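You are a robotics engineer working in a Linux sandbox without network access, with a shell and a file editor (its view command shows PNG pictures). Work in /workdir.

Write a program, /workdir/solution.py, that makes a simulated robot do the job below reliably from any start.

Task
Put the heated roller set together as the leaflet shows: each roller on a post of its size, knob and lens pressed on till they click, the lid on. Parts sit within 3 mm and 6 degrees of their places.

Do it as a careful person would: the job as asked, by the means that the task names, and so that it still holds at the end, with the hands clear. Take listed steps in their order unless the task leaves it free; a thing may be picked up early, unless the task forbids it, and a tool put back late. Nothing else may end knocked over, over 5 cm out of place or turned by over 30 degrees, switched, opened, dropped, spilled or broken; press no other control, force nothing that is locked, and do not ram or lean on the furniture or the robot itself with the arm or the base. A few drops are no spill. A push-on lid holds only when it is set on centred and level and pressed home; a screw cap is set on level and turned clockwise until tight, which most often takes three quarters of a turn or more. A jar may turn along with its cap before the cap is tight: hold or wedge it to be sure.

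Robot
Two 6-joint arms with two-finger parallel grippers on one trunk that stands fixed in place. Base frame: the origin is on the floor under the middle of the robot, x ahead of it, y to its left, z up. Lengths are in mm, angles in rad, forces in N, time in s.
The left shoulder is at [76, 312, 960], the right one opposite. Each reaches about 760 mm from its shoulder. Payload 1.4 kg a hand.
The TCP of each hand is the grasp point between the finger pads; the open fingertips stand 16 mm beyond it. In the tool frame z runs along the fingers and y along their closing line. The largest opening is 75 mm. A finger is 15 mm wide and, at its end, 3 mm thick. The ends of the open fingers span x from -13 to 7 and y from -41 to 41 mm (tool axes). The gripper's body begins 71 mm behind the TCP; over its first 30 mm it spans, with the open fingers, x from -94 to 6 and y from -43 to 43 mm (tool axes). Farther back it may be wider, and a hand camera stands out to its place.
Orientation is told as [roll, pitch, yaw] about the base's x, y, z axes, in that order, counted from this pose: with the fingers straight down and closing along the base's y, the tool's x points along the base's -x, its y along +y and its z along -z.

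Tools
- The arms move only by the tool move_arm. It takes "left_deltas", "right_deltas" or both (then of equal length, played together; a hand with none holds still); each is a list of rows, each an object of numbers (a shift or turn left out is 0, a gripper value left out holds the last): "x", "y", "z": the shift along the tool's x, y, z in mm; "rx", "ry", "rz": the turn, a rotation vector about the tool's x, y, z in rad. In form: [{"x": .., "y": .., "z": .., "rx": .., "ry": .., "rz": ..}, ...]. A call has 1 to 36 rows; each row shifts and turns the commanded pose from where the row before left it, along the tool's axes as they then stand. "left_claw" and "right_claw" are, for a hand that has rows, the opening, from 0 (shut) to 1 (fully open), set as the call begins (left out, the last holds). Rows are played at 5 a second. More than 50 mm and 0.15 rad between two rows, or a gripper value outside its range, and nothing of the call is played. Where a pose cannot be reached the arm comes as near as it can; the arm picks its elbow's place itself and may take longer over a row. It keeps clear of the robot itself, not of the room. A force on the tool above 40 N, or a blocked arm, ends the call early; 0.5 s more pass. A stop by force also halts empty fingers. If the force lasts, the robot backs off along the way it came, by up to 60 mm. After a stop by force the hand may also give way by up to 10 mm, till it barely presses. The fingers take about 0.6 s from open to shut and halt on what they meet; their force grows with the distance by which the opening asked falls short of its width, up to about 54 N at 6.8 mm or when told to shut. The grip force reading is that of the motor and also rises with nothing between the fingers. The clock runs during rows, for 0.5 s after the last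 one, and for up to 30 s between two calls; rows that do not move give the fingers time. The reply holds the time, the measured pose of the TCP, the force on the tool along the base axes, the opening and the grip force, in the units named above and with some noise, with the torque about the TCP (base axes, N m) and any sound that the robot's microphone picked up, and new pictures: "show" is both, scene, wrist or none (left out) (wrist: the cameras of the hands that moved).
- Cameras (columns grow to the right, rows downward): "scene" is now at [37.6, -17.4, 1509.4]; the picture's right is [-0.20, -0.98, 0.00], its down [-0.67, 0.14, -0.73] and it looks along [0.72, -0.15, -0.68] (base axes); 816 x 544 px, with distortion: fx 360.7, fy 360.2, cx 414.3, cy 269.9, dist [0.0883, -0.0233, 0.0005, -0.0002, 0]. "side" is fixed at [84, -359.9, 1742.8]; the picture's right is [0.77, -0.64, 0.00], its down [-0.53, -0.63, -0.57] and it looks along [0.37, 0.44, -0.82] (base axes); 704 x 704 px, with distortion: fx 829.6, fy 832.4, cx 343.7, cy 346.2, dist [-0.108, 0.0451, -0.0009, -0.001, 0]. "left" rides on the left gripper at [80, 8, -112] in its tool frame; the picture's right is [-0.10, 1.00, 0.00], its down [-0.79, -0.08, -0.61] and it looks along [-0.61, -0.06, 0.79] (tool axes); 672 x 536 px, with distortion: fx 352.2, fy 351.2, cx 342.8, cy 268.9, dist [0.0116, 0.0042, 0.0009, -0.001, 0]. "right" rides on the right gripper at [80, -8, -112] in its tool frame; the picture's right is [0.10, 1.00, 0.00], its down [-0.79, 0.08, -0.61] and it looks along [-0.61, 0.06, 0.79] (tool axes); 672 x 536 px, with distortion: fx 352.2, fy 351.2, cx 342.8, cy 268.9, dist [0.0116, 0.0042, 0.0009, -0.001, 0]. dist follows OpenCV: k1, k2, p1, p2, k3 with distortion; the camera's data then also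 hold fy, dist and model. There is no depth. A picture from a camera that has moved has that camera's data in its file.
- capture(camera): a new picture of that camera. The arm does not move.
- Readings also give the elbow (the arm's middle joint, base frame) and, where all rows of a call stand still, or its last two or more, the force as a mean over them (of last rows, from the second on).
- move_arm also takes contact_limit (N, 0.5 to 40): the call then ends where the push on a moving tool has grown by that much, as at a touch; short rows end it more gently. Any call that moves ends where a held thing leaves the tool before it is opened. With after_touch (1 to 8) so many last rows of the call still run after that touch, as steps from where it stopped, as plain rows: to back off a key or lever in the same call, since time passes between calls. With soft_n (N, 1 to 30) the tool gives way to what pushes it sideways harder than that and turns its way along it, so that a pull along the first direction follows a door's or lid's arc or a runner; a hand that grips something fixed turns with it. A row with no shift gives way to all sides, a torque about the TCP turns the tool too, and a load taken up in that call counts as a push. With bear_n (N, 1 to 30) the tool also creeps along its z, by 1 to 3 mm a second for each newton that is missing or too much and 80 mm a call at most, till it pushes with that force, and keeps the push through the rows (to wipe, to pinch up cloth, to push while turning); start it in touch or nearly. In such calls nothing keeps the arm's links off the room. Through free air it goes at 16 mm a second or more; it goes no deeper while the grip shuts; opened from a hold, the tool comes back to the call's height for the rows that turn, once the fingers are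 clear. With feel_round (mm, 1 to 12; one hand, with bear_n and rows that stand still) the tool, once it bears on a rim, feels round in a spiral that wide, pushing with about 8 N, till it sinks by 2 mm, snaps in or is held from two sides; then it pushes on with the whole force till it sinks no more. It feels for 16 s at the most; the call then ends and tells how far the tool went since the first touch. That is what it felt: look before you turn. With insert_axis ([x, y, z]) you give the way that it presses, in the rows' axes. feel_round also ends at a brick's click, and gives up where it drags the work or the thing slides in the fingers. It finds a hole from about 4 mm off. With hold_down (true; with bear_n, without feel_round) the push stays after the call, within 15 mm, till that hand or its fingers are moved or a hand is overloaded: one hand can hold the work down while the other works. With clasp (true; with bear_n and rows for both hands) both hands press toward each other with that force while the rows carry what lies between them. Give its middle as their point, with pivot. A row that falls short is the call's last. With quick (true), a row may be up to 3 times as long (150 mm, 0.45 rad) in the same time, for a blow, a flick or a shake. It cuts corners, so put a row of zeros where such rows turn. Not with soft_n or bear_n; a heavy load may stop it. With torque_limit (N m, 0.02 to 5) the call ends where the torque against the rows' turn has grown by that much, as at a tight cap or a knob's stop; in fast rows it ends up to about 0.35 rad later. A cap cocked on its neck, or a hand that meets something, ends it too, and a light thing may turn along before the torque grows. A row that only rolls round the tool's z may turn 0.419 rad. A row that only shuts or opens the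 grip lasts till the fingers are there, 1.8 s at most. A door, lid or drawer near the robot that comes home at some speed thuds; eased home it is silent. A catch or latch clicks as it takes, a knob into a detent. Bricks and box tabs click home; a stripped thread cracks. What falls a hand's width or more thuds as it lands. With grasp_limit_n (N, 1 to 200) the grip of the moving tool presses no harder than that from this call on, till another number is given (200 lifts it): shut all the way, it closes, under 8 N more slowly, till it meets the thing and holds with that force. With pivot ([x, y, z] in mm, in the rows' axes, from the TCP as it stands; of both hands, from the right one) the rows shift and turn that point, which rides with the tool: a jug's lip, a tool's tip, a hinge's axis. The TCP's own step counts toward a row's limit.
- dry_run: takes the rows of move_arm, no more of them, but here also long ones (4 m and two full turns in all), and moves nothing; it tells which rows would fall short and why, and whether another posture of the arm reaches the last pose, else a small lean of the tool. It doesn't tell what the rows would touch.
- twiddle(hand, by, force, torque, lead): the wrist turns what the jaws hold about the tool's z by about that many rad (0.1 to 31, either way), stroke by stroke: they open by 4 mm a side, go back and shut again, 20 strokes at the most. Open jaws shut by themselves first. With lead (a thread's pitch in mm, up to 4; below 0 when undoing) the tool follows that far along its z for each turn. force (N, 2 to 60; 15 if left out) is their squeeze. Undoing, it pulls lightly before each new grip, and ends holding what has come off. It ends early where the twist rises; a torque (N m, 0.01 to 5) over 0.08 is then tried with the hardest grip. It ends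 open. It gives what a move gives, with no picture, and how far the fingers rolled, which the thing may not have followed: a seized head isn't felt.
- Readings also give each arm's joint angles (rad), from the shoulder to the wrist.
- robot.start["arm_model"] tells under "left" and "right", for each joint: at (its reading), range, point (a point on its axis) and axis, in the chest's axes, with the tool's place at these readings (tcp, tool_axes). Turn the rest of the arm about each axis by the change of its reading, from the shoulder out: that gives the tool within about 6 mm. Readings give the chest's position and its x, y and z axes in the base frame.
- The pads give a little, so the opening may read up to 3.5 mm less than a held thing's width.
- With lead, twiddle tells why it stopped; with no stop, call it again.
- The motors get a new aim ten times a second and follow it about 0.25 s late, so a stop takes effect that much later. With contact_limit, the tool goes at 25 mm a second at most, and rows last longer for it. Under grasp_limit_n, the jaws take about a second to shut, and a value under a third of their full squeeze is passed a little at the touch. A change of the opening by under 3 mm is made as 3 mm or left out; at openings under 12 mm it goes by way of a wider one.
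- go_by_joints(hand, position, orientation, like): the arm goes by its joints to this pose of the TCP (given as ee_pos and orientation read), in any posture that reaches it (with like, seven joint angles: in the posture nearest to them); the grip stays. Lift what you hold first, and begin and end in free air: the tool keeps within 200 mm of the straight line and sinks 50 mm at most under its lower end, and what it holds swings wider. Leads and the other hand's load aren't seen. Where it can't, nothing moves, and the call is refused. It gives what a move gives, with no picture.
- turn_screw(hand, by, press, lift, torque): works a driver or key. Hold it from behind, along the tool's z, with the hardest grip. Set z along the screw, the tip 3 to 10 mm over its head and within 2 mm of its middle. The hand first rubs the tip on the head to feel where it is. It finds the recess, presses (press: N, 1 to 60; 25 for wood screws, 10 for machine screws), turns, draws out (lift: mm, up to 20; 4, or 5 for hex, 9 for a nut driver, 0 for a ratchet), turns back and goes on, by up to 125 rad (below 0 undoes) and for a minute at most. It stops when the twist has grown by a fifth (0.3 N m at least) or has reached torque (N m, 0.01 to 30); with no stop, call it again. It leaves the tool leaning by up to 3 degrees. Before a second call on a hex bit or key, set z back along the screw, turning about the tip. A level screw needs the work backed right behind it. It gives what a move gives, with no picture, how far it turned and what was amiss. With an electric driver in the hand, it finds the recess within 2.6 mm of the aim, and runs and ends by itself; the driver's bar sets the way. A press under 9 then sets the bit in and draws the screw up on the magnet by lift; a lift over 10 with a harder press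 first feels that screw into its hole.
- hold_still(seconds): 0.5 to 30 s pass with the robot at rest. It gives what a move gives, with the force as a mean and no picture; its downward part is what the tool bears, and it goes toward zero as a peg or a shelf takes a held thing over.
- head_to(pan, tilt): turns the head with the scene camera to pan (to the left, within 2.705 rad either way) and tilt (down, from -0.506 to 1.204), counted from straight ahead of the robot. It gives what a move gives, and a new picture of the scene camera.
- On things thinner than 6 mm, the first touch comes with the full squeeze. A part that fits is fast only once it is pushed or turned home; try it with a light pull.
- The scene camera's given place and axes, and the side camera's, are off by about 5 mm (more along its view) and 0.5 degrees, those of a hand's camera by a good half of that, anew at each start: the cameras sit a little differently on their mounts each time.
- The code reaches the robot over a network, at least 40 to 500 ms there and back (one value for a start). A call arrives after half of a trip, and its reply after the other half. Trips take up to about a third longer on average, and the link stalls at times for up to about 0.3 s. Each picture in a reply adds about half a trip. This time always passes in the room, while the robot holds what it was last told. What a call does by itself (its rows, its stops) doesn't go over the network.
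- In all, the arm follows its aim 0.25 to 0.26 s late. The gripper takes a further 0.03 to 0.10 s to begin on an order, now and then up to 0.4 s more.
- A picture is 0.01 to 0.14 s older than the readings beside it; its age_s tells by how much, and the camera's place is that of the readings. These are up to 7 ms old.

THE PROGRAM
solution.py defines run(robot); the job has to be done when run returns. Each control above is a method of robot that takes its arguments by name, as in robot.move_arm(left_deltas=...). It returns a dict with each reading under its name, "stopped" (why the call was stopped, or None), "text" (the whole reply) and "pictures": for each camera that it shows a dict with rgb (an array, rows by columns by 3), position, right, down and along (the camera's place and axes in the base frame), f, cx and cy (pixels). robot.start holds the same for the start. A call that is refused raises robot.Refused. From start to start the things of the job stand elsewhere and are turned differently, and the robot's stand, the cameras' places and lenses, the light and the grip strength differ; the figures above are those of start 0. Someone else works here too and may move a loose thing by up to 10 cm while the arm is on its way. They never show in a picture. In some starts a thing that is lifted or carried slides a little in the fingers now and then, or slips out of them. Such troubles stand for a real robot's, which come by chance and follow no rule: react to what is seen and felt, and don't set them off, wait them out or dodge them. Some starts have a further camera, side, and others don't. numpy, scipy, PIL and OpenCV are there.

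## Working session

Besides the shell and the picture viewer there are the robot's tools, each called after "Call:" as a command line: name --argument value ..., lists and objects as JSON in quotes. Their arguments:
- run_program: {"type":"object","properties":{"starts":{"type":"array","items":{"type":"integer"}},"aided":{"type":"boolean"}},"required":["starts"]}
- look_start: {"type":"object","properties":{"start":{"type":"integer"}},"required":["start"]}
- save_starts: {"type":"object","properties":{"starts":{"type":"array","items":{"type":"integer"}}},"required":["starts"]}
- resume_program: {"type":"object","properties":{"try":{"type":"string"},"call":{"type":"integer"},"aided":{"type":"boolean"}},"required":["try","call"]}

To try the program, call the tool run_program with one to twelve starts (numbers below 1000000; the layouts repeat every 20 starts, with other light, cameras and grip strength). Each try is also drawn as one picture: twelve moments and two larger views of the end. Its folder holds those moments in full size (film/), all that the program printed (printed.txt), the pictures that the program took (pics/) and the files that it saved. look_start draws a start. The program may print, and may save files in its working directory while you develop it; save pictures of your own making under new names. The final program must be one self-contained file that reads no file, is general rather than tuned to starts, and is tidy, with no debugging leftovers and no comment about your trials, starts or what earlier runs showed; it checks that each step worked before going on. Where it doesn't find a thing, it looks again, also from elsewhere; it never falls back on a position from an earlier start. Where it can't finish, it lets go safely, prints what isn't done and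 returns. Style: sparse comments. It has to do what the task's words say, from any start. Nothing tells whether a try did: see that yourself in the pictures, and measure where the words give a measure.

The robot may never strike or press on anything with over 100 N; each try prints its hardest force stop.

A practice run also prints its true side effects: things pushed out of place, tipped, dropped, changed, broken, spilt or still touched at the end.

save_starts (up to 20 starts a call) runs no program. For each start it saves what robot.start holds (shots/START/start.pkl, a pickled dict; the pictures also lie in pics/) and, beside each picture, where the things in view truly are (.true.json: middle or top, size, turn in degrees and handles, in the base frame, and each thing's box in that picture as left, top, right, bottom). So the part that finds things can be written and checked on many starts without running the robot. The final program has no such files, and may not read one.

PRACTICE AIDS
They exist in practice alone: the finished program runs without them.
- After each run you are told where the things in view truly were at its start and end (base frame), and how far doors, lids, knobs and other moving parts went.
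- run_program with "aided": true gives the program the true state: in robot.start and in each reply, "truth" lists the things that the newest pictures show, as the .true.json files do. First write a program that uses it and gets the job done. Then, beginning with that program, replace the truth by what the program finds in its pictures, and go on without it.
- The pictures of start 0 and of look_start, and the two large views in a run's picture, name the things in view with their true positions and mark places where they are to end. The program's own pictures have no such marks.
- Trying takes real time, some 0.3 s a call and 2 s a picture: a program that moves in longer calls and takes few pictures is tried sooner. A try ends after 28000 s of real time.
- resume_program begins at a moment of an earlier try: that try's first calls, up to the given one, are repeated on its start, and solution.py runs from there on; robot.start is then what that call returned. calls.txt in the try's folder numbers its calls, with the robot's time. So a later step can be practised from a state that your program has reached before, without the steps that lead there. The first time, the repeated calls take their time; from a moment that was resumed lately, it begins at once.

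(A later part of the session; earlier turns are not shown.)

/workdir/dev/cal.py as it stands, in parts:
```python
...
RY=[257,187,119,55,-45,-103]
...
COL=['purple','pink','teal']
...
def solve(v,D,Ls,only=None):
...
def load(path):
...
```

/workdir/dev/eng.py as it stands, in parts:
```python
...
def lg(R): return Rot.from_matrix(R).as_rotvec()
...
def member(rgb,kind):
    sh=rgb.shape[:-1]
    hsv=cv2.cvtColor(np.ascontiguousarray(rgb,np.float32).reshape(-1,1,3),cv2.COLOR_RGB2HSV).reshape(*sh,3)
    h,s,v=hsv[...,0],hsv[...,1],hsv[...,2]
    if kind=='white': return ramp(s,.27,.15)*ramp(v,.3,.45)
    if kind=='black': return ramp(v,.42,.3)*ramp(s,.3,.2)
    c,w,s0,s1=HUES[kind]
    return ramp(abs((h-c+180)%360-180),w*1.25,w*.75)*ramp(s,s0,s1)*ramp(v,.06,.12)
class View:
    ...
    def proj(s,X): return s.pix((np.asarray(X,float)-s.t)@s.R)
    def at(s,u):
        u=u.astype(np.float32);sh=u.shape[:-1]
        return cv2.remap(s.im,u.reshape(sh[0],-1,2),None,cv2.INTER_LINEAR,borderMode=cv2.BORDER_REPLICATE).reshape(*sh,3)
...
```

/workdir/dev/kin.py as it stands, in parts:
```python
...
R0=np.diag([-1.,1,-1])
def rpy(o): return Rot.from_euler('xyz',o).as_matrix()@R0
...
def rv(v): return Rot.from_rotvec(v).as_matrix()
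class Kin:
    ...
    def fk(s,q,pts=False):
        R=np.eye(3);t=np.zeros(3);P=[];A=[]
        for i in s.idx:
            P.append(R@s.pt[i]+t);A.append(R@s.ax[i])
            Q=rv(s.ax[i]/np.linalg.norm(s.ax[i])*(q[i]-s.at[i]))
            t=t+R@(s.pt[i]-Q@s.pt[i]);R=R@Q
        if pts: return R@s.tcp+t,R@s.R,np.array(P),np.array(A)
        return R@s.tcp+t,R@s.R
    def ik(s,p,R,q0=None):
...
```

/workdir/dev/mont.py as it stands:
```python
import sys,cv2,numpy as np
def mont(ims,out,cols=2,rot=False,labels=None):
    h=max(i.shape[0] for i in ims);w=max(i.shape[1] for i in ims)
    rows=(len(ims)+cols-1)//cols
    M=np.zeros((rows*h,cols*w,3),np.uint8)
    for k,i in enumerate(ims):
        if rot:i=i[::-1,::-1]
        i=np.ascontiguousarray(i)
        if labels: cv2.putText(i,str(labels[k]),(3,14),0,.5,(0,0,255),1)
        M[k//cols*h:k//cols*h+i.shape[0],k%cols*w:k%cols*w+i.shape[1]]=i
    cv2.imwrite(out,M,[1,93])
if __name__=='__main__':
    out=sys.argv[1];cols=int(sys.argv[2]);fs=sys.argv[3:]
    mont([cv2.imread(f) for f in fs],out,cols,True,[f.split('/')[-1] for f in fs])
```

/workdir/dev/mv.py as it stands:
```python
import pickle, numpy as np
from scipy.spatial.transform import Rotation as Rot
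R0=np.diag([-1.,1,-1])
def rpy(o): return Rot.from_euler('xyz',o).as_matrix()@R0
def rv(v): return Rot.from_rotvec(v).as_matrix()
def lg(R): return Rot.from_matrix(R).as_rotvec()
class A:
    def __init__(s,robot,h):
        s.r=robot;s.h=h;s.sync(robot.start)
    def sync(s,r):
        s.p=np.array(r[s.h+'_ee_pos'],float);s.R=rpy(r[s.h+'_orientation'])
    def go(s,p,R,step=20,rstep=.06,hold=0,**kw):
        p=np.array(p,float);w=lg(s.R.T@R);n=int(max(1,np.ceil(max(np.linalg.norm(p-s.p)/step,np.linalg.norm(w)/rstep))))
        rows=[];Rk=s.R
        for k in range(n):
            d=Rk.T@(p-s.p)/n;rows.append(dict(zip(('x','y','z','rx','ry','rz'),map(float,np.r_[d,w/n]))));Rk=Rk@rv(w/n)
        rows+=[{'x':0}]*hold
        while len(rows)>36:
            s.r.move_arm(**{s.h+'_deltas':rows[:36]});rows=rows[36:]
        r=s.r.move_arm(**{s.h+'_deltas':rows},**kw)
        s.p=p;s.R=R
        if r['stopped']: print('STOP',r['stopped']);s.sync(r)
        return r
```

View /workdir/v/a.jpg

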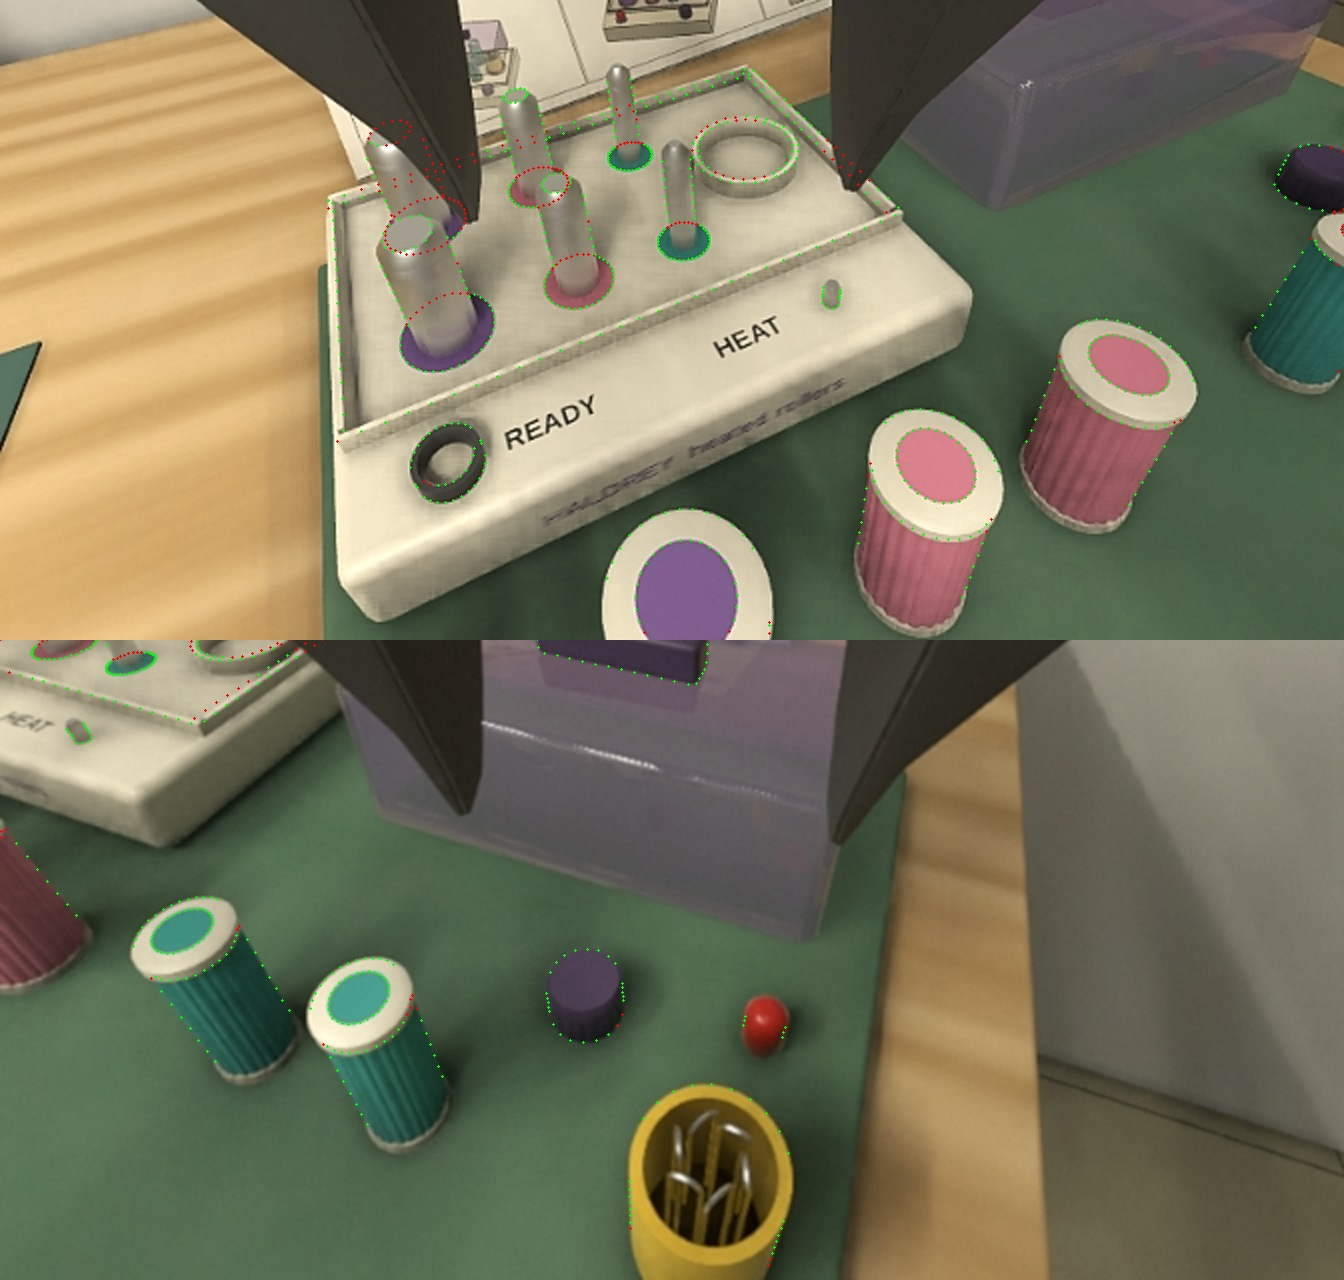

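```bash
cd /workdir/dev; cat > err.py <<'EOF'
from cal import *
from kin import *
np.set_printoptions(precision=2,suppress=True,linewidth=170)
D,V=pickle.load(open('cal.pkl','rb'))
for s in(1,3):
  st=pickle.load(open(f'../shots/{s}/start.pkl','rb'))
  for h in('left','right'):
    K=Kin(st,h);G=[v for v in V if v.h==h and f'start{s}' in v.path and v.n>90]
    rows=[]
    for v in G:
        p=np.array(v.r[h+'_ee_pos']);R=rpy(v.r[h+'_orientation']);q=np.array(v.r[h+'_joint angles'])
        Q=v.R@v.R0.T;dp=v.t+Q@(p-v.t0)-p
        a,B,P,A=K.fk(q,True)
        rows.append((q,P,A,p,R,np.r_[dp,lg(Q)],v))
        if s==1 and len(rows)%2:print(s,h,p,'dp',dp,'dR(tool)',np.degrees(R.T@lg(Q)),'fk',a-p)
    def design(r,mode):
        q,P,A,p,R,_,v=r
        J=np.vstack([np.cross(A,p-P).T,A.T]);M=np.zeros((6,6));M[:3,:3]=R;M[3:,3:]=R;M[:3,3:]=np.cross(R.T,p-v.t0).T
        cols=[J,M]
        if mode>0:
            cols.append(J[:,1:4]*np.array([np.cross(p-P[i],[0,0,-1])@A[i]/500 for i in(1,2,3)]))
        if mode>1: cols.append(J*(q[K.idx]-K.at[K.idx]))
        if mode>2: cols.append(np.eye(6))
        return np.hstack(cols)
    W=np.array([1,1,1,200,200,200.])
    for mode in(0,1,2,3):
        A=np.vstack([design(r,mode)*W[:,None] for r in rows]);b=np.concatenate([r[5]*W for r in rows])
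        pr=np.r_[[1/.05]*6,[1/3]*3,[1/.006]*3,[1/.03]*9,[1/10]*3,[1/.05]*3][:A.shape[1]]*.4
        x=np.linalg.solve(A.T@A+np.diag(pr**2),A.T@b);e=(b-A@x).reshape(-1,6)
        print(s,h,mode,'rms mm',e[:,:3].std(0),'deg',np.degrees(e[:,3:].std(0)/200),'q',np.degrees(x[:6]),x[6:9],np.degrees(x[9:12]),np.degrees(x[12:15]))
EOF
python3 err.py
```

```text
1 left [ 393.3  248.5 1001.1] dp [-1.28 -0.53  1.52] dR(tool) [-1.43 -0.92  1.42] fk [-0.05 -0.35 -0.36]
1 left [517.5 200.2 954.4] dp [-1.32 -1.21  1.49] dR(tool) [-1.48 -0.73  1.49] fk [ 0.05 -0.06  0.15]
1 left [558.9 168.5 887. ] dp [-1.02 -0.84  0.93] dR(tool) [-1.38 -0.69  1.46] fk [ 0.09 -0.44  0.56]
1 left [558.  169.5 868.5] dp [-1.86 -1.01  0.72] dR(tool) [-1.29 -0.56  1.58] fk [-0.17 -0.51  0.23]
1 left [597.8 168.9 868.2] dp [-2.17 -1.5   0.43] dR(tool) [-1.38 -0.49  1.58] fk [-0.08  0.28 -0.46]
1 left [561.6 299.7 870.2] dp [-0.33  1.97 -0.08] dR(tool) [-1.2   0.54  1.35] fk [ 0.01 -0.32  0.36]
1 left [557.6  99.9 876.6] dp [-0.73  0.31  0.42] dR(tool) [-1.54 -0.73  1.51] fk [-0.39  0.09 -0.61]
1 left [600.1  60.3 877.6] dp [-1.21  0.17  1.21] dR(tool) [-0.84 -1.6   1.3 ] fk [-0.07 -0.01 -0.34]
1 left [495.7 -32.9 883.5] dp [ 0.58  0.92 -1.39] dR(tool) [-2.05 -0.45  1.65] fk [-0.28 -0.19 -0.  ]
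1 left [449.8 101.1 867.8] dp [-0.16 -0.96 -0.88] dR(tool) [-1.84 -0.67  1.56] fk [-0.22 -0.24  0.13]
1 left [399.3 300.7 990.6] dp [-1.14  0.28  1.44] dR(tool) [-1.23 -0.89  1.4 ] fk [0.23 0.03 0.09]
1 left 0 rms mm [0.76 1.03 0.95] deg [0.29 0.11 0.13] q [ 0.33  0.09 -0.14  0.08  1.31 -1.09] [ 2.06 -2.56  0.05] [-0.33 -0.67  0.09] []
1 left 1 rms mm [0.73 0.98 0.9 ] deg [0.26 0.12 0.13] q [ 0.34 -0.81  0.31 -0.18  1.36 -1.07] [ 1.87 -2.5   1.08] [-0.28 -0.5   0.1 ] [ 0.6  -0.29  1.19]
1 left 2 rms mm [0.53 0.93 0.85] deg [0.26 0.1  0.14] q [ 0.29 -0.32  0.06 -0.39  1.38 -1.24] [ 3.36 -2.47 -0.11] [-0.25 -0.14  0.1 ] [ 0.06 -0.22  1.85]
1 left 3 rms mm [0.38 0.93 0.85] deg [0.07 0.08 0.1 ] q [ 0.17  0.4  -0.08  0.21  1.29 -1.32] [ 1.21 -0.78 -1.79] [0.05 0.53 0.03] [-0.41 -0.62  2.54]
1 right [ 393.2 -251.3 1000.8] dp [-5.13  2.76  6.39] dR(tool) [-0.88 -6.95 -1.13] fk [ 0.06 -0.8  -0.24]
1 right [ 493.5 -172.1  902.3] dp [-7.65  5.35  5.61] dR(tool) [-1.11 -6.71 -1.06] fk [ 0.04 -0.41  0.65]
1 right [ 536.8 -167.3  870.3] dp [-8.74  7.14 14.18] dR(tool) [-1.11 -6.54 -1.24] fk [-0.22  0.12 -0.19]
1 right [519.6  36.6 893.6] dp [-15.1    7.15  18.71] dR(tool) [-0.17 -6.42 -1.45] fk [-0.02  0.22  0.14]
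1 right [480.8  19.1 901.8] dp [-12.88   8.09  14.43] dR(tool) [ 0.78 -6.42 -1.93] fk [0.24 0.13 0.2 ]
1 right 0 rms mm [2.85 2.24 3.34] deg [0.65 0.35 0.15] q [ 1.53 -4.34  5.8  -6.   -0.39  0.1 ] [10.78 -3.22 -2.38] [ 0.24 -2.07  0.02] []
1 right 1 rms mm [3.01 2.26 1.54] deg [0.66 0.43 0.15] q [ 1.56 -7.75 13.12 -7.5   0.06  0.11] [ 8.03 -2.89 -7.8 ] [-0.16 -2.32  0.02] [  3.94 -10.4    4.97]
1 right 2 rms mm [1.5  1.4  0.93] deg [0.38 0.4  0.42] q [-1.53 -0.64  0.32 -5.64 -1.31 -0.09] [17.54  3.21  1.69] [ 0.73 -1.24 -0.11] [-5.42  4.53 -2.39]
1 right 3 rms mm [0.6  0.64 0.21] deg [0.05 0.05 0.12] q [ 1.45  1.14 -1.93 -4.44 -0.96 -1.33] [ 1.58  0.82 -1.78] [-0.04 -0.18 -0.04] [-0.64  0.    0.  ]
3 left 0 rms mm [1.   1.17 0.73] deg [0.24 0.1  0.13] q [ 1.37 -0.48  0.61 -1.29  3.42 -1.73] [-0.96 -2.58 -1.18] [-0.25 -0.64  0.05] []
3 left 1 rms mm [1.   1.14 0.61] deg [0.21 0.11 0.13] q [ 1.38 -1.43  1.87 -1.62  3.47 -1.72] [-1.1  -2.55 -0.64] [-0.2  -0.52  0.05] [ 0.79 -1.82  2.38]
3 left 2 rms mm [0.94 1.18 0.54] deg [0.2  0.09 0.12] q [ 1.57 -0.43  0.64 -1.31  3.48 -1.7 ] [-0.53 -2.57 -0.16] [-0.18 -0.54  0.05] [-0.73 -0.02  2.21]
3 left 3 rms mm [0.37 0.99 0.45] deg [0.08 0.09 0.11] q [ 1.32  0.68 -0.34 -1.42  3.58 -2.01] [-2.35  0.26 -1.07] [ 0.19  0.37 -0.01] [-0.74 -0.1   1.98]
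3 right 0 rms mm [0.75 1.19 1.18] deg [0.2  0.17 0.15] q [-0.45  1.14 -1.06  0.91  1.14 -0.22] [ 0.76  1.13 -2.19] [-1.14  0.23 -0.05] []
3 right 1 rms mm [0.64 1.12 0.92] deg [0.16 0.09 0.15] q [-0.55  0.28 -2.01  0.71  0.46 -0.3 ] [0.11 1.04 0.7 ] [-0.52  0.7  -0.04] [ 0.06  2.58 -0.28]
3 right 2 rms mm [0.55 1.   0.84] deg [0.16 0.09 0.16] q [-0.14 -0.02 -1.04  0.73  0.69 -0.63] [-0.23  0.55  0.31] [-0.66  0.49 -0.02] [ 0.58  1.19 -0.98]
3 right 3 rms mm [0.55 0.97 0.85] deg [0.06 0.06 0.13] q [-0.13  0.25 -0.51  1.92  0.18  0.03] [-0.85 -0.76  0.15] [-0.32  0.32  0.03] [-0.24  0.71  0.25]
```

```bash
cd /workdir/dev; cat > odd.py <<'EOF'
from cal import *
from kin import *
np.set_printoptions(precision=1,suppress=True,linewidth=170)
D,V=pickle.load(open('cal.pkl','rb'));mask=V[30].mask
rng=np.random.default_rng(0)
def glob(v):
    X=[];K=[]
    for k in range(3):
        for x in(D['x0'],D['x1']):
            for a in(2.2,3.14,4.1):X.append([x+(D[f'rr{k}']-2.5)*np.cos(a),D[f'y{k}']+(D[f'rr{k}']-2.5)*np.sin(a),D['deck']]);K.append(k)
    for i in range(6):
        for z in(811,800,780,760):X.append([503,RY[i],z]);K.append(i//2)
    X+=[[563,-200,758]]*3+[[553,-140,760]]*2+[[661,-110,835]];K+=[3]*3+[0]*3
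    X=np.array(X);K=np.array(K);M=np.array([cv2.GaussianBlur(member(v.im,k),(0,0),4)**.5 for k in COL+['red','yellow']])
    R,t=v.R,v.t;res=[]
    for _ in range(25000):
        v.R=R@rv(rng.normal(size=3)*[.1,.04,.02]);v.t=t+rng.normal(size=3)*[25,12,20];u=v.proj(X).astype(int);ok=(u>0).all(1)&(u<[672,536]).all(1)
        res.append((M[K[ok],u[ok,1],u[ok,0]].sum(),v.R,v.t))
    res.sort(key=lambda a:-a[0]);out=[]
    for s,v.R,v.t in res[:6]:
        n=solve(v,D,[16,16,12,12,8,8,6,4,3],['ring','disc','body','sock','lens','cap','knob']);out.append((n,v.R,v.t))
    n,v.R,v.t=max(out,key=lambda a:a[0]);return n
for run,I in(('002',[8,10,11,12]),('004',[1,7,20,21,23,25,27,28,29,31,34,37,40,43])):
    L=pickle.load(open(f'../runs/{run}_start1/log.pkl','rb'))
    for i in I:
        p=L[i][2].get('pictures',{}).get('right')
        if not p:continue
        v=View(p);v.mask=mask;R0,t0=v.R.copy(),v.t.copy();n=glob(v)
        print(run,i,L[i][0],n,t0,v.t-t0,np.degrees(lg(R0.T@v.R)))
EOF
time python3 odd.py
```

```text
002 8 r0 414 [ 339.7 -230.7 1085.5] [-14.8  -0.2  -4. ] [-6.8  1.2 -0.4]
002 10 r1 69 [ 466.3 -198.5  951.4] [-25.5   3.8  11.9] [-4.3  0.1 -2. ]
002 11 r2 41 [ 434.2 -210.1  860.8] [-66.9 -16.3 -40.2] [-2.4  2.7  3.7]
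002 12 r3 94 [ 376.2 -157.6  890.7] [-8.1  5.8 17.8] [-3.6  1.5  0.1]
004 1 cap 418 [ 340.4 -234.4 1085.9] [-14.2   0.1  -3.4] [-6.6  1.6 -1. ]
004 20 cap 96 [ 408.  -164.9  970.7] [-37.9  -5.5  17.5] [-5.5  0.8 -1.1]
004 21 cap 128 [ 408.  -165.   971.6] [-43.7  -8.5   3.8] [-6.9  0.9 -0.9]
004 23 cap 357 [ 408.4 -164.7  973.9] [-52.9 -14.3 -21.3] [-9.2  1.  -0.3]
004 27 mv{'y': 20} 406 [ 396.7 -126.1  973.7] [-15.9   3.2  -2.3] [-6.7  1.6 -0. ]
004 28 cap 407 [ 396.4 -125.6  973.8] [-16.    3.1  -2.4] [-6.7  1.6  0.1]
004 29 cap 412 [ 396.2 -125.6  973.7] [-15.8   3.3  -2.2] [-6.6  1.5  0.1]
004 31 cap 359 [ 411.3 -159.7  973.9] [-14.6   2.6  -2.3] [-6.7  0.9 -0.1]
004 34 cap 394 [ 397.5 -166.   998.1] [-14.5   2.5  -2.6] [-6.7  1.  -0.2]
004 37 cap 368 [ 408.  -162.2  981.1] [-15.1   2.7  -2.5] [-6.7  1.1 -0.3]
004 40 cap 126 [ 373.2 -175.5  953.6] [-3.5  7.7 23. ] [-2.6  0.9 -0.7]
004 43 cap 350 [ 409.3 -161.9  974.1] [-14.6   2.9  -2. ] [-7.   1.1 -0.2]
real	1m14.593s
user	1m11.779s
sys	0m3.256s
```

```bash
cd /workdir/dev; cat mv.py > ../solution.py; cat >> ../solution.py <<'EOF'
def run(robot):
    log=[];np.set_printoptions(precision=1,suppress=True)
    L=A(robot,'left');R=A(robot,'right');h='left'
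    def sh(n,r):
        print(n,r['clock'],np.array(r[h+'_ee_pos'])-L.p,np.degrees(lg(L.R.T@rpy(r[h+'_orientation']))),r[h+'_force'],r[h+'_joint angles']);log.append((n,h,dict(r,cmd=(L.p,L.R))))
    Q=rpy([0,-np.radians(45),np.radians(-10)]);p=np.array([650,180,900.])
    r=L.go([450,250,1000],rpy([0,-1.2,0.]))
    R.go([450,-250,1000],rpy([0,-1.2,0.]))
    for c in(1,.7,.5,.3,0,1):
        r=robot.move_arm(left_deltas=[{'x':0}]*6,right_deltas=[{'x':0}]*6,left_claw=c,right_claw=c,show='wrist');log.append(('fing',h,r));print(c,r['left_opening'],r['left_grasp_force'])
    L.go(p+[0,0,40],Q)
    sh('go',L.go(p,Q))
    for i in range(10): sh('hold',robot.hold_still(seconds=1))
    for ax in (1,0,2):
      for d in [1,1,1,1,1,1,-1,-1,-1,-1,-1,-1,-1,-1,5,-3]:
        p=p+np.eye(3)[ax]*d
        sh(f'ax{ax} {d}',L.go(p,Q,hold=2))
      for i in range(3): sh('hold',robot.hold_still(seconds=2))
    pickle.dump(log,open('log.pkl','wb'))
EOF
```

```text
(no output)
```

Call:
run_program --starts '[3]' --aided true

```text
start 3: the program ran to its end; ended at 123 s after 77 calls; force stops 0; side effects: none; picture: runs/006_start3/film.png
truly, at the start (base frame, mm): large roller middle [503.0, 257.0, 779.0], turned 180.0 degrees; large roller middle [503.0, 187.0, 779.0], turned 180.0 degrees; medium roller middle [503.0, 119.0, 779.0], turned 180.0 degrees; medium roller middle [503.0, 55.0, 779.0], turned 180.0 degrees; small roller middle [503.0, -45.0, 779.0], turned 180.0 degrees; small roller middle [503.0, -103.0, 779.0], turned 180.0 degrees; pin cup middle [503.0, -197.0, 774.0], turned 180.0 degrees; roller lid middle [661.0, -110.0, 793.0], turned -90.0 degrees; heat knob middle [553.0, -140.0, 757.0], turned 180.0 degrees; lamp lens middle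 [563.0, -200.0, 758.0], turned 180.0 degrees; hair towel middle [576.0, 576.0, 763.0], its own corners [[556.0, 567.0, 745.0], [682.0, 479.0, 748.0], [667.0, 660.0, 745.0], [465.0, 712.0, 745.0]], 33% lying open
truly, at the end (base frame, mm): large roller middle [503.0, 257.0, 779.0], turned 180.0 degrees; large roller middle [503.0, 187.0, 779.0], turned 180.0 degrees; medium roller middle [503.0, 119.0, 779.0], turned 180.0 degrees; medium roller middle [503.0, 55.0, 779.0], turned 180.0 degrees; small roller middle [503.0, -45.0, 779.0], turned 180.0 degrees; small roller middle [503.0, -103.0, 779.0], turned 180.0 degrees; pin cup middle [503.0, -197.0, 774.0], turned 180.0 degrees; roller lid middle [661.0, -110.0, 793.0], turned -90.0 degrees; heat knob middle [553.0, -140.0, 757.0], turned 180.0 degrees; lamp lens middle [563.0, -200.0, 758.0], turned 180.0 degrees; roller heater middle [638.0, 160.0, 791.0], turned -90.0 degrees; green work board middle [575.0, 25.0, 744.0], turned -90.0 degrees; roller leaflet middle [900.0, 63.0, 873.0], turned -85.0 degrees; hair towel middle [576.0, 576.0, 763.0], its own corners [[556.0, 567.0, 745.0], [682.0, 479.0, 748.0], [667.0, 660.0, 745.0], [465.0, 712.0, 745.0]], 33% lying open

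ax0 -3 88.4 [-1.2  1.4 -0.1] [-0.4  0.1  0.1] [1.6, -1.2, -0.3] [0.206, 0.82, 0.0, 1.145, 0.393, 1.602, 0.019]
hold 91.0 [-1.3  1.4 -0.2] [-0.4  0.1  0.1] [1.2, -0.4, 1.1] [0.206, 0.82, 0.0, 1.145, 0.393, 1.602, 0.019]
hold 93.5 [-1.3  1.4 -0.3] [-0.4  0.1  0.1] [1.4, -0.1, 0.7] [0.206, 0.82, 0.0, 1.145, 0.393, 1.602, 0.019]
hold 96.1 [-1.4  1.4 -0.4] [-0.4  0.1  0.1] [1.7, -0.4, 0.4] [0.206, 0.82, 0.0, 1.147, 0.393, 1.6, 0.019]
ax2 1 97.3 [-1.3  1.4 -1.4] [-0.4  0.1  0.1] [-0.6, -1.1, -0.2] [0.206, 0.82, 0.0, 1.145, 0.393, 1.6, 0.019]
ax2 1 98.5 [-1.4  1.3 -2.3] [-0.4  0.1  0.1] [0.9, -0.1, 0.5] [0.206, 0.82, 0.0, 1.147, 0.393, 1.6, 0.019]
ax2 1 99.7 [-1.3  1.4 -3.2] [-0.4  0.1  0.1] [-0.5, 0.6, -0.4] [0.206, 0.82, 0.0, 1.145, 0.393, 1.6, 0.019]
ax2 1 100.9 [-1.3  1.4 -4.1] [-0.4  0.1  0.1] [-1.3, 0.0, -0.7] [0.206, 0.82, 0.0, 1.145, 0.393, 1.6, 0.019]
ax2 1 102.1 [-1.2  1.4 -5. ] [-0.4  0.1  0.1] [-1.7, -0.1, -0.8] [0.206, 0.82, 0.0, 1.145, 0.393, 1.6, 0.019]
ax2 1 103.3 [-1.2  1.3 -5.8] [-0.4  0.1  0.1] [-0.5, 0.3, -0.3] [0.206, 0.82, 0.0, 1.145, 0.393, 1.6, 0.019]
ax2 -1 104.5 [-1.1  1.1 -4.6] [-0.4  0.1  0.2] [-0.4, -0.2, -0.6] [0.206, 0.82, 0.0, 1.145, 0.393, 1.6, 0.019]
ax2 -1 105.7 [-1.1  1.  -3.6] [-0.4  0.1  0.2] [-0.1, 0.0, -0.2] [0.206, 0.82, 0.0, 1.145, 0.393, 1.6, 0.019]
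ax2 -1 106.9 [-1.1  1.  -2.6] [-0.4  0.   0.2] [0.6, 0.1, 0.2] [0.206, 0.82, 0.0, 1.145, 0.393, 1.6, 0.019]
ax2 -1 108.1 [-1.1  0.9 -1.6] [-0.4  0.   0.2] [0.5, -0.7, 0.1] [0.206, 0.82, 0.0, 1.145, 0.393, 1.6, 0.019]
ax2 -1 109.3 [-1.   1.  -0.7] [-0.4  0.1  0.2] [-0.9, 0.5, -0.1] [0.206, 0.82, 0.0, 1.145, 0.393, 1.6, 0.019]
ax2 -1 110.5 [-1.1  0.9  0.3] [-0.4  0.   0.2] [1.1, -1.0, 0.0] [0.206, 0.82, 0.0, 1.145, 0.393, 1.6, 0.019]
ax2 -1 111.7 [-1.2  0.9  1.3] [-0.4  0.1  0.2] [1.9, -0.6, 0.2] [0.206, 0.82, 0.0, 1.145, 0.393, 1.6, 0.019]
ax2 -1 112.9 [-1.1  1.   2.2] [-0.4  0.1  0.2] [0.7, -0.2, 0.0] [0.206, 0.82, 0.0, 1.145, 0.393, 1.6, 0.019]
ax2 5 114.1 [-1.2  0.9 -2.7] [-0.4  0.1  0.2] [-0.3, -1.3, -0.3] [0.206, 0.82, 0.0, 1.145, 0.393, 1.6, 0.019]
ax2 -3 115.3 [-1.2  0.9  0.3] [-0.4  0.1  0.2] [1.9, 0.1, 0.6] [0.206, 0.82, 0.0, 1.145, 0.393, 1.6, 0.019]
hold 117.9 [-1.3  0.9  0.2] [-0.4  0.1  0.2] [2.3, 0.1, -0.3] [0.206, 0.82, 0.0, 1.147, 0.393, 1.6, 0.019]
hold 120.5 [-1.4  0.8  0.1] [-0.4  0.1  0.2] [1.6, -0.8, 0.3] [0.206, 0.82, 0.0, 1.147, 0.393, 1.6, 0.019]
hold 123.1 [-1.4  0.8  0.1] [-0.4  0.1  0.2] [2.1, 0.1, -1.0] [0.206, 0.82, 0.0, 1.147, 0.393, 1.6, 0.019]
```

```bash
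cd /workdir/dev; head -53 ../runs/006_start3/printed.txt | cut -c1-125; python3 -c "
import pickle,numpy as np,cv2
from mont import mont
L=[r for n,h,r in pickle.load(open('../runs/006_start3/log.pkl','rb')) if n=='fing']
def g(r,h): return (255*(r['pictures'][h]['rgb'][180:,:,::-1]/255)**.6).astype(np.uint8)
mont([g(L[i],h) for i in(0,2,4) for h in('left','right')],'../v/a.jpg',2)
"
```

```text
1 75.0 0.0
0.7 53.0 0.0
0.5 38.0 0.1
0.3 23.0 0.2
0 0.0 42.3
1 75.0 0.1
go 26.4 [-4.7  3.  10.6] [-0.9  0.1 -0.2] [1.0, 0.3, 1.5] [0.206, 0.796, 0.0, 1.143, 0.419, 1.609, 0.026]
hold 28.0 [-1.  2. 13.] [-0.8 -0.9 -0.2] [1.0, 0.2, 1.1] [0.206, 0.796, 0.0, 1.145, 0.4, 1.609, 0.026]
hold 29.6 [-1.1  2.  12.7] [-0.8 -0.9 -0.2] [-0.4, 0.5, 1.8] [0.206, 0.798, 0.0, 1.145, 0.4, 1.609, 0.026]
hold 31.1 [-1.2  2.  12.5] [-0.9 -0.8 -0.2] [0.3, -0.3, 2.2] [0.206, 0.798, 0.0, 1.145, 0.4, 1.609, 0.026]
hold 32.7 [-1.3  2.  12.2] [-0.9 -0.8 -0.2] [0.6, -0.6, 0.4] [0.206, 0.798, 0.0, 1.145, 0.4, 1.609, 0.026]
hold 34.3 [-1.4  2.  11.9] [-0.9 -0.8 -0.2] [-0.4, 0.1, 1.6] [0.206, 0.798, 0.0, 1.145, 0.4, 1.607, 0.026]
hold 35.9 [-1.5  2.  11.7] [-0.9 -0.8 -0.2] [-0.9, 0.1, 0.6] [0.206, 0.798, 0.0, 1.147, 0.4, 1.607, 0.026]
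hold 37.5 [-1.5  2.  11.5] [-0.9 -0.8 -0.2] [-0.2, -0.1, 0.8] [0.206, 0.798, 0.0, 1.147, 0.4, 1.607, 0.026]
hold 39.1 [-1.6  2.  11.3] [-0.9 -0.7 -0.2] [-0.4, 0.3, 1.2] [0.206, 0.798, 0.0, 1.147, 0.4, 1.607, 0.026]
hold 40.7 [-1.6  1.9 11.1] [-0.9 -0.7 -0.2] [0.0, 0.2, 1.2] [0.206, 0.798, 0.0, 1.147, 0.4, 1.607, 0.026]
hold 42.3 [-1.6  1.9 11. ] [-0.9 -0.7 -0.2] [-1.0, 0.6, 0.7] [0.206, 0.798, 0.0, 1.147, 0.4, 1.607, 0.026]
ax1 1 43.5 [-1.5  1.7 11. ] [-0.9 -0.7 -0.2] [-0.8, 0.1, 0.4] [0.206, 0.799, 0.0, 1.147, 0.4, 1.607, 0.024]
ax1 1 44.7 [-1.2  1.5 10.7] [-0.8 -0.7 -0.1] [-1.7, -0.1, 0.8] [0.204, 0.799, 0.0, 1.147, 0.4, 1.606, 0.023]
ax1 1 45.9 [-0.9  0.6 10.9] [-0.8 -0.8 -0.1] [0.6, 0.0, 0.8] [0.202, 0.799, 0.0, 1.147, 0.398, 1.604, 0.023]
ax1 1 47.1 [-0.9 -0.3 10.7] [-0.7 -0.7 -0.1] [0.4, -0.5, 0.5] [0.202, 0.799, 0.0, 1.147, 0.396, 1.602, 0.021]
ax1 1 48.3 [-0.9 -1.3 10.6] [-0.6 -0.8  0. ] [1.1, -0.7, 0.1] [0.202, 0.799, 0.0, 1.148, 0.396, 1.6, 0.019]
ax1 1 49.5 [-0.9 -2.1 10.5] [-0.6 -0.7  0. ] [0.5, -1.4, 1.3] [0.202, 0.799, 0.0, 1.148, 0.396, 1.6, 0.019]
ax1 -1 50.7 [-0.9 -1.  10.3] [-0.6 -0.7  0. ] [0.8, -0.4, 1.9] [0.202, 0.799, 0.0, 1.148, 0.396, 1.6, 0.019]
ax1 -1 51.9 [-0.9 -0.1 10.2] [-0.6 -0.7  0. ] [0.4, 0.0, 1.2] [0.202, 0.799, 0.0, 1.148, 0.396, 1.6, 0.019]
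ax1 -1 53.1 [-1.1  0.4 10. ] [-0.6 -0.7  0. ] [0.2, -0.1, 0.7] [0.202, 0.799, 0.0, 1.148, 0.396, 1.6, 0.019]
ax1 -1 54.3 [-1.2  0.9  9.9] [-0.5 -0.7  0.1] [-0.7, 0.3, 1.0] [0.202, 0.799, 0.0, 1.148, 0.396, 1.602, 0.019]
ax1 -1 55.5 [-1.1  0.9  9.8] [-0.5 -0.7  0.1] [-0.6, -0.3, 0.9] [0.206, 0.799, 0.0, 1.148, 0.394, 1.602, 0.019]
ax1 -1 56.6 [-1.2  1.4  9.7] [-0.5 -0.7  0.1] [-2.3, -0.5, 0.4] [0.206, 0.801, 0.0, 1.148, 0.396, 1.602, 0.019]
ax1 -1 57.9 [-1.5  2.1  9.6] [-0.5 -0.7  0.1] [-1.7, 0.8, 0.6] [0.206, 0.801, 0.0, 1.148, 0.396, 1.602, 0.019]
ax1 -1 59.0 [-1.6  2.7  9.5] [-0.5 -0.7  0.1] [-2.9, 0.7, 0.5] [0.208, 0.801, 0.0, 1.148, 0.396, 1.602, 0.019]
ax1 5 60.2 [-1.   0.1  9.7] [-0.6 -0.7  0. ] [-0.7, -0.2, 0.4] [0.202, 0.801, 0.0, 1.148, 0.394, 1.6, 0.019]
ax1 -3 61.5 [-1.5  1.5  9.4] [-0.4 -0.7  0.1] [-0.7, -0.9, 0.6] [0.206, 0.801, 0.0, 1.148, 0.394, 1.602, 0.019]
hold 64.0 [-1.5  1.5  9.2] [-0.5 -0.6  0.1] [-1.0, -0.6, 0.9] [0.206, 0.801, 0.0, 1.148, 0.394, 1.602, 0.019]
hold 66.6 [-1.6  1.5  8.9] [-0.5 -0.6  0.1] [-0.7, 0.1, 0.7] [0.206, 0.801, 0.0, 1.148, 0.394, 1.602, 0.019]
hold 69.2 [-1.4  1.4  8.8] [-0.5 -0.6  0.1] [-1.0, -0.1, 0.8] [0.206, 0.801, 0.0, 1.148, 0.394, 1.602, 0.019]
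ax0 1 70.4 [-2.2  1.7  8.7] [-0.5 -0.6  0.1] [-3.5, 1.0, 0.1] [0.206, 0.803, 0.0, 1.148, 0.394, 1.602, 0.019]
ax0 1 71.6 [-3.4  1.2  7.6] [-0.4 -0.5  0.1] [-5.0, 1.0, -1.2] [0.206, 0.805, 0.0, 1.147, 0.396, 1.602, 0.019]
ax0 1 72.8 [-2.9  1.5  8.6] [-0.4 -0.7  0.1] [-5.0, 1.5, -1.1] [0.206, 0.808, 0.0, 1.14, 0.396, 1.602, 0.019]
ax0 1 74.0 [-3.1  1.6  8.2] [-0.5 -0.8  0.1] [-5.5, 1.5, -0.8] [0.204, 0.812, 0.0, 1.136, 0.396, 1.602, 0.019]
ax0 1 75.2 [-2.4  1.3  9.4] [-0.5 -1.   0.1] [-5.3, 0.9, 0.2] [0.204, 0.815, 0.0, 1.127, 0.396, 1.602, 0.019]
ax0 1 76.4 [-1.1  0.5  9.8] [-0.5 -1.3  0.1] [-6.0, 1.2, -0.8] [0.204, 0.822, 0.0, 1.115, 0.396, 1.602, 0.019]
ax0 -1 77.6 [-0.1  0.8  9.9] [-0.5 -1.3  0.1] [-3.1, -0.1, 0.2] [0.204, 0.822, 0.0, 1.115, 0.396, 1.6, 0.019]
ax0 -1 78.8 [0.7 0.2 9.9] [-0.4 -1.3  0.1] [-1.3, -0.1, 0.4] [0.206, 0.822, 0.0, 1.115, 0.396, 1.602, 0.019]
ax0 -1 80.0 [1.7 0.4 9.9] [-0.5 -1.3  0.1] [0.2, -0.4, -0.2] [0.206, 0.822, 0.0, 1.117, 0.396, 1.602, 0.019]
ax0 -1 81.2 [2.6 0.4 9.7] [-0.5 -1.3  0.1] [1.0, 0.2, 0.7] [0.206, 0.822, 0.0, 1.117, 0.396, 1.602, 0.019]
ax0 -1 82.4 [2.4 0.2 7.6] [-0.4 -1.   0.1] [1.9, -0.3, 1.4] [0.206, 0.822, 0.0, 1.124, 0.394, 1.602, 0.019]
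ax0 -1 83.6 [1.2 0.4 4. ] [-0.4 -0.5  0.1] [2.1, -0.6, 1.6] [0.206, 0.82, 0.0, 1.133, 0.394, 1.602, 0.019]
ax0 -1 84.8 [-0.6  1.1 -0.4] [-0.5  0.2  0.1] [1.5, 0.0, 0.4] [0.206, 0.82, 0.0, 1.147, 0.393, 1.602, 0.019]
ax0 -1 86.0 [-0.1  1.6 -1.9] [-0.5  0.3  0.2] [2.7, -0.7, 1.2] [0.206, 0.82, 0.0, 1.15, 0.393, 1.602, 0.019]
ax0 5 87.2 [-3.9  1.8 -0.3] [-0.4  0.1  0.1] [-3.6, 0.2, -0.8] [0.206, 0.822, 0.0, 1.143, 0.394, 1.6, 0.019]
ax0 -3 88.4 [-1.2  1.4 -0.1] [-0.4  0.1  0.1] [1.6, -1.2, -0.3] [0.206, 0.82, 0.0, 1.145, 0.393, 1.602, 0.019]
hold 91.0 [-1.3  1.4 -0.2] [-0.4  0.1  0.1] [1.2, -0.4, 1.1] [0.206, 0.82, 0.0, 1.145, 0.393, 1.602, 0.019]
```

View /workdir/v/a.jpg

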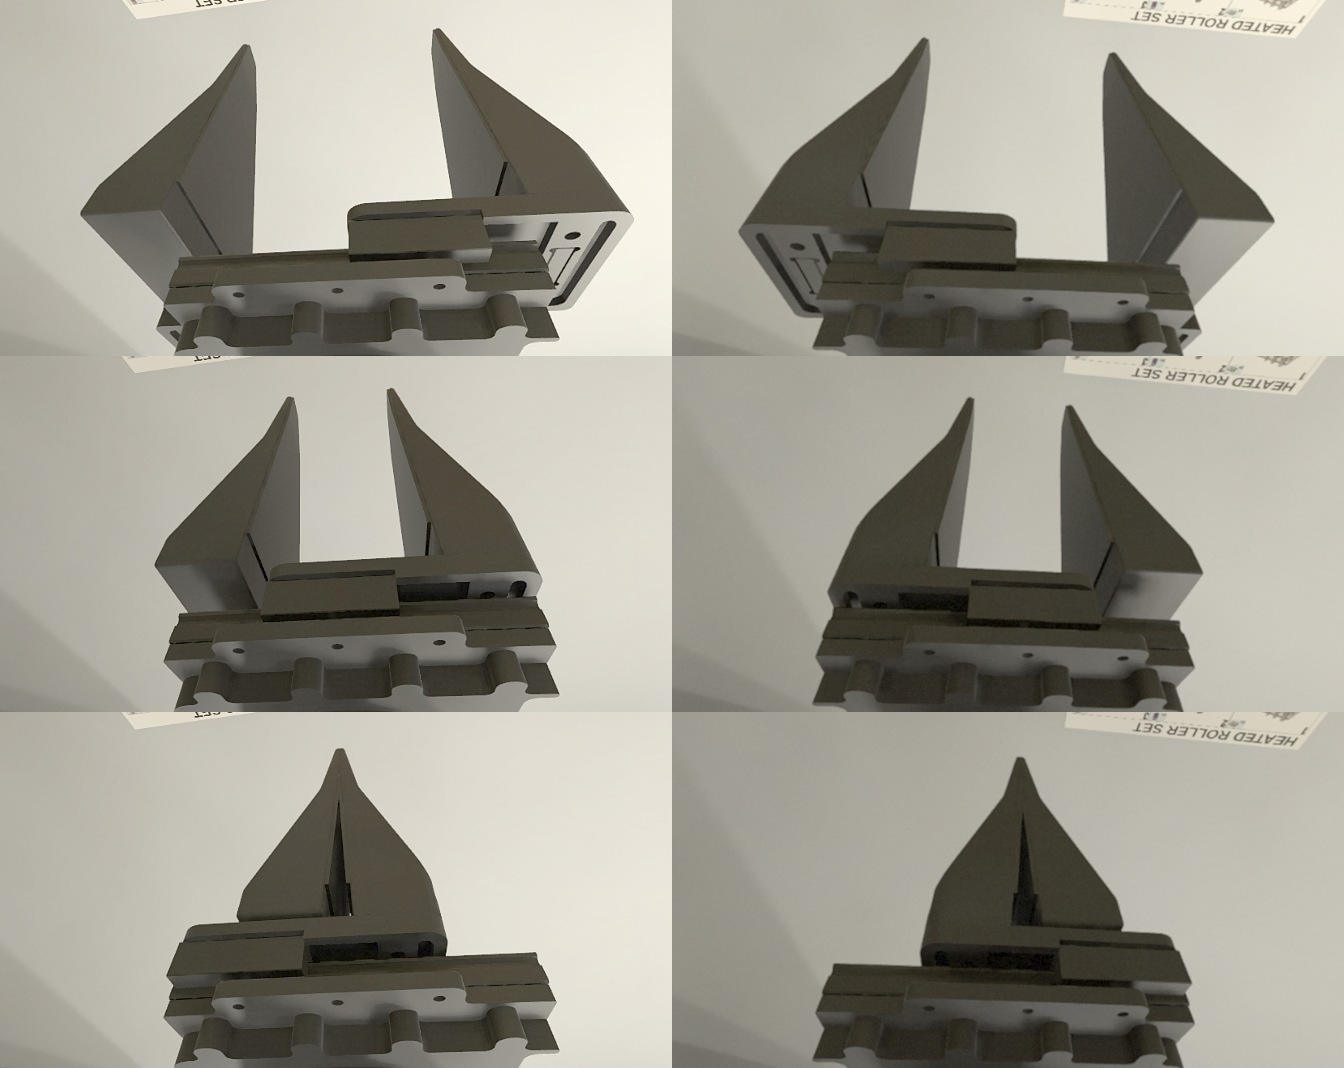

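```bash
cd /workdir/dev; cat > idf.py <<'EOF'
from kin import *
np.set_printoptions(precision=3,suppress=True,linewidth=170)
st=pickle.load(open('../shots/3/start.pkl','rb'));h='left';K=Kin(st,h)
L=[r for n,_,r in pickle.load(open('../runs/006_start3/log.pkl','rb')) if n!='fing']
O=[];T=[]
for r in L:
    q=np.array(r[h+'_joint angles']);qm,_=K.ik(np.array(r[h+'_ee_pos']),rpy(r[h+'_orientation']),q);qc,_=K.ik(*r['cmd'],q)
    a,B,P,A=K.fk(qm,True);J=np.vstack([np.cross(A,a-P).T/1000,A.T])
    O.append((qc-qm)[K.idx]);T.append(J.T@np.r_[r.get(h+'_mean force',r[h+'_force']),r[h+'_ft_torque']])
O=np.array(O);T=np.array(T)
for j in range(6):print(j,np.polyfit(O[:,j],T[:,j],1),O[:,j].min().round(4),O[:,j].max().round(4),np.corrcoef(O[:,j],T[:,j])[0,1].round(2))
print((O*1000).round(0)[::3].T)
# offsets against direction of travel in the slow tours
for s in(1,3):
  st=pickle.load(open(f'../shots/{s}/start.pkl','rb'));LL=pickle.load(open(f'../runs/005_start{s}/log.pkl','rb'))
  import re
  cm=[re.match(r'\d+ (\[.*?\]) (\S+) (\S+)',l).groups() for l in open(f'../runs/005_start{s}/printed.txt')]
  for h in('left','right'):
    K=Kin(st,h);prev=None;O=[];S=[];T=[]
    for (n,hh,r),c in zip(LL,cm):
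        if hh!=h:continue
        q=np.array(r[h+'_joint angles']);qm,_=K.ik(np.array(r[h+'_ee_pos']),rpy(r[h+'_orientation']),q);qc,_=K.ik(np.array(eval(c[0]),float),rpy([0,-np.radians(float(c[1])),np.radians(float(c[2]))]),q)
        a,B,P,A=K.fk(qm,True);J=np.vstack([np.cross(A,a-P).T/1000,A.T])
        if prev is not None:O.append((qc-qm)[K.idx]);S.append((qc-prev)[K.idx]);T.append(J.T@np.r_[r[h+'_mean force'],r[h+'_ft_torque']])
        prev=qc
    O=np.array(O)*1000;S=np.array(S);T=np.array(T)
    print(s,h,[(round(O[S[:,j]>.04,j].mean(),1).item(),round(O[S[:,j]>.04,j].std(),1).item(),round(O[S[:,j]<-.04,j].mean(),1).item(),round(O[S[:,j]<-.04,j].std(),1).item()) for j in range(6)])
    print('  kp',np.array([np.polyfit(O[:,j]/1000,T[:,j],1) for j in range(6)]).T)
EOF
python3 idf.py 2>&1 | grep -v -i warn
```

```text
0 [-26.136  -0.058] -0.0076 0.0014 -0.32
1 [-3.186 -0.083] -0.0042 0.0343 -0.1
2 [-58.662  -0.664] -0.0344 0.0043 -0.89
3 [26.875  0.009] -0.022 0.0211 0.56
4 [-0.457  0.011] -0.0166 -0.0065 -0.04
5 [-3.635  0.009] -0.005 0.0038 -0.43
[[ -1.  -1.  -1.  -2.  -2.  -6.  -4.  -2.   1.  -1.  -1.  -1.  -2.  -1.  -1.  -0.  -1.  -0.  -1.  -1.  -1.  -1.  -2.]
 [ 30.  27.  28.  27.  25.  22.  21.  23.  27.  24.  27.  34.  28.  14.   0.   4.   5.   3.   1.   4.   6.   3.   6.]
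 [-10.  -6. -10. -11.  -8.  -4.  -3.  -7. -17. -11. -19. -34. -22.   1.  -0.  -7.  -9. -17. -23. -17.  -8. -16.  -9.]
 [-22.  -8.  -5.  -4.  -5.  -5.  -7.  -4.   2.  -2.   2.  14.  17.   7.  -4.  -0.   2.  11.  20.  13.   2.  11.   2.]
 [-17. -16. -16. -16. -15. -14. -13. -10.  -8.  -9.  -9. -10. -11. -10. -10.  -8.  -8.  -8.  -8.  -7.  -7.  -8.  -8.]
 [ -5.  -4.  -5.  -5.  -4.  -4.  -2.  -0.   4.   2.   2.   0.   0.   1.   1.   2.   2.   2.   2.   3.   3.   3.   3.]]
1 left [(2.7, 1.5, -2.9, 2.3), (23.7, 5.5, -26.2, 5.7), (9.6, 9.8, -21.3, 8.9), (15.0, 6.0, -11.6, 9.2), (12.6, 2.8, -16.3, 2.1), (9.6, 2.0, -6.2, 1.9)]
  kp [[-28.639  13.976 -58.719  24.036   0.069  -4.182]
 [ -0.052   0.187  -0.154   0.167   0.014  -0.017]]
1 right [(3.2, 0.5, -4.0, 2.5), (21.1, 4.2, -26.3, 2.3), (2.4, 6.1, -16.7, 5.8), (15.4, 4.9, -18.2, 3.2), (6.6, 2.1, -8.8, 0.0), (10.3, 0.5, -6.6, 0.9)]
  kp [[-36.85    6.547 -69.589   2.987  -1.198  -2.994]
 [ -0.018   0.364  -0.096   0.405   0.      0.003]]
3 left [(2.4, 1.9, -2.5, 1.9), (25.6, 5.0, -23.9, 3.7), (8.8, 5.4, -22.0, 9.1), (11.2, 6.4, -10.0, 10.5), (11.0, 3.9, -11.7, 3.5), (8.6, 1.6, -10.1, 3.3)]
  kp [[-31.752  14.049 -63.929  21.777   0.131  -2.335]
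 [ -0.04    0.13   -0.32    0.159  -0.004  -0.02 ]]
3 right [(4.8, 1.5, -2.3, 2.2), (18.2, 3.9, -31.8, 5.1), (12.4, 9.1, -14.8, 9.6), (13.5, 4.4, -17.0, 4.4), (8.4, 2.8, -10.4, 0.0), (12.1, 1.0, -8.6, 1.5)]
  kp [[-22.617  12.16  -53.38   12.426   1.342  -2.305]
 [  0.084   0.322   0.214   0.334  -0.021   0.006]]
```

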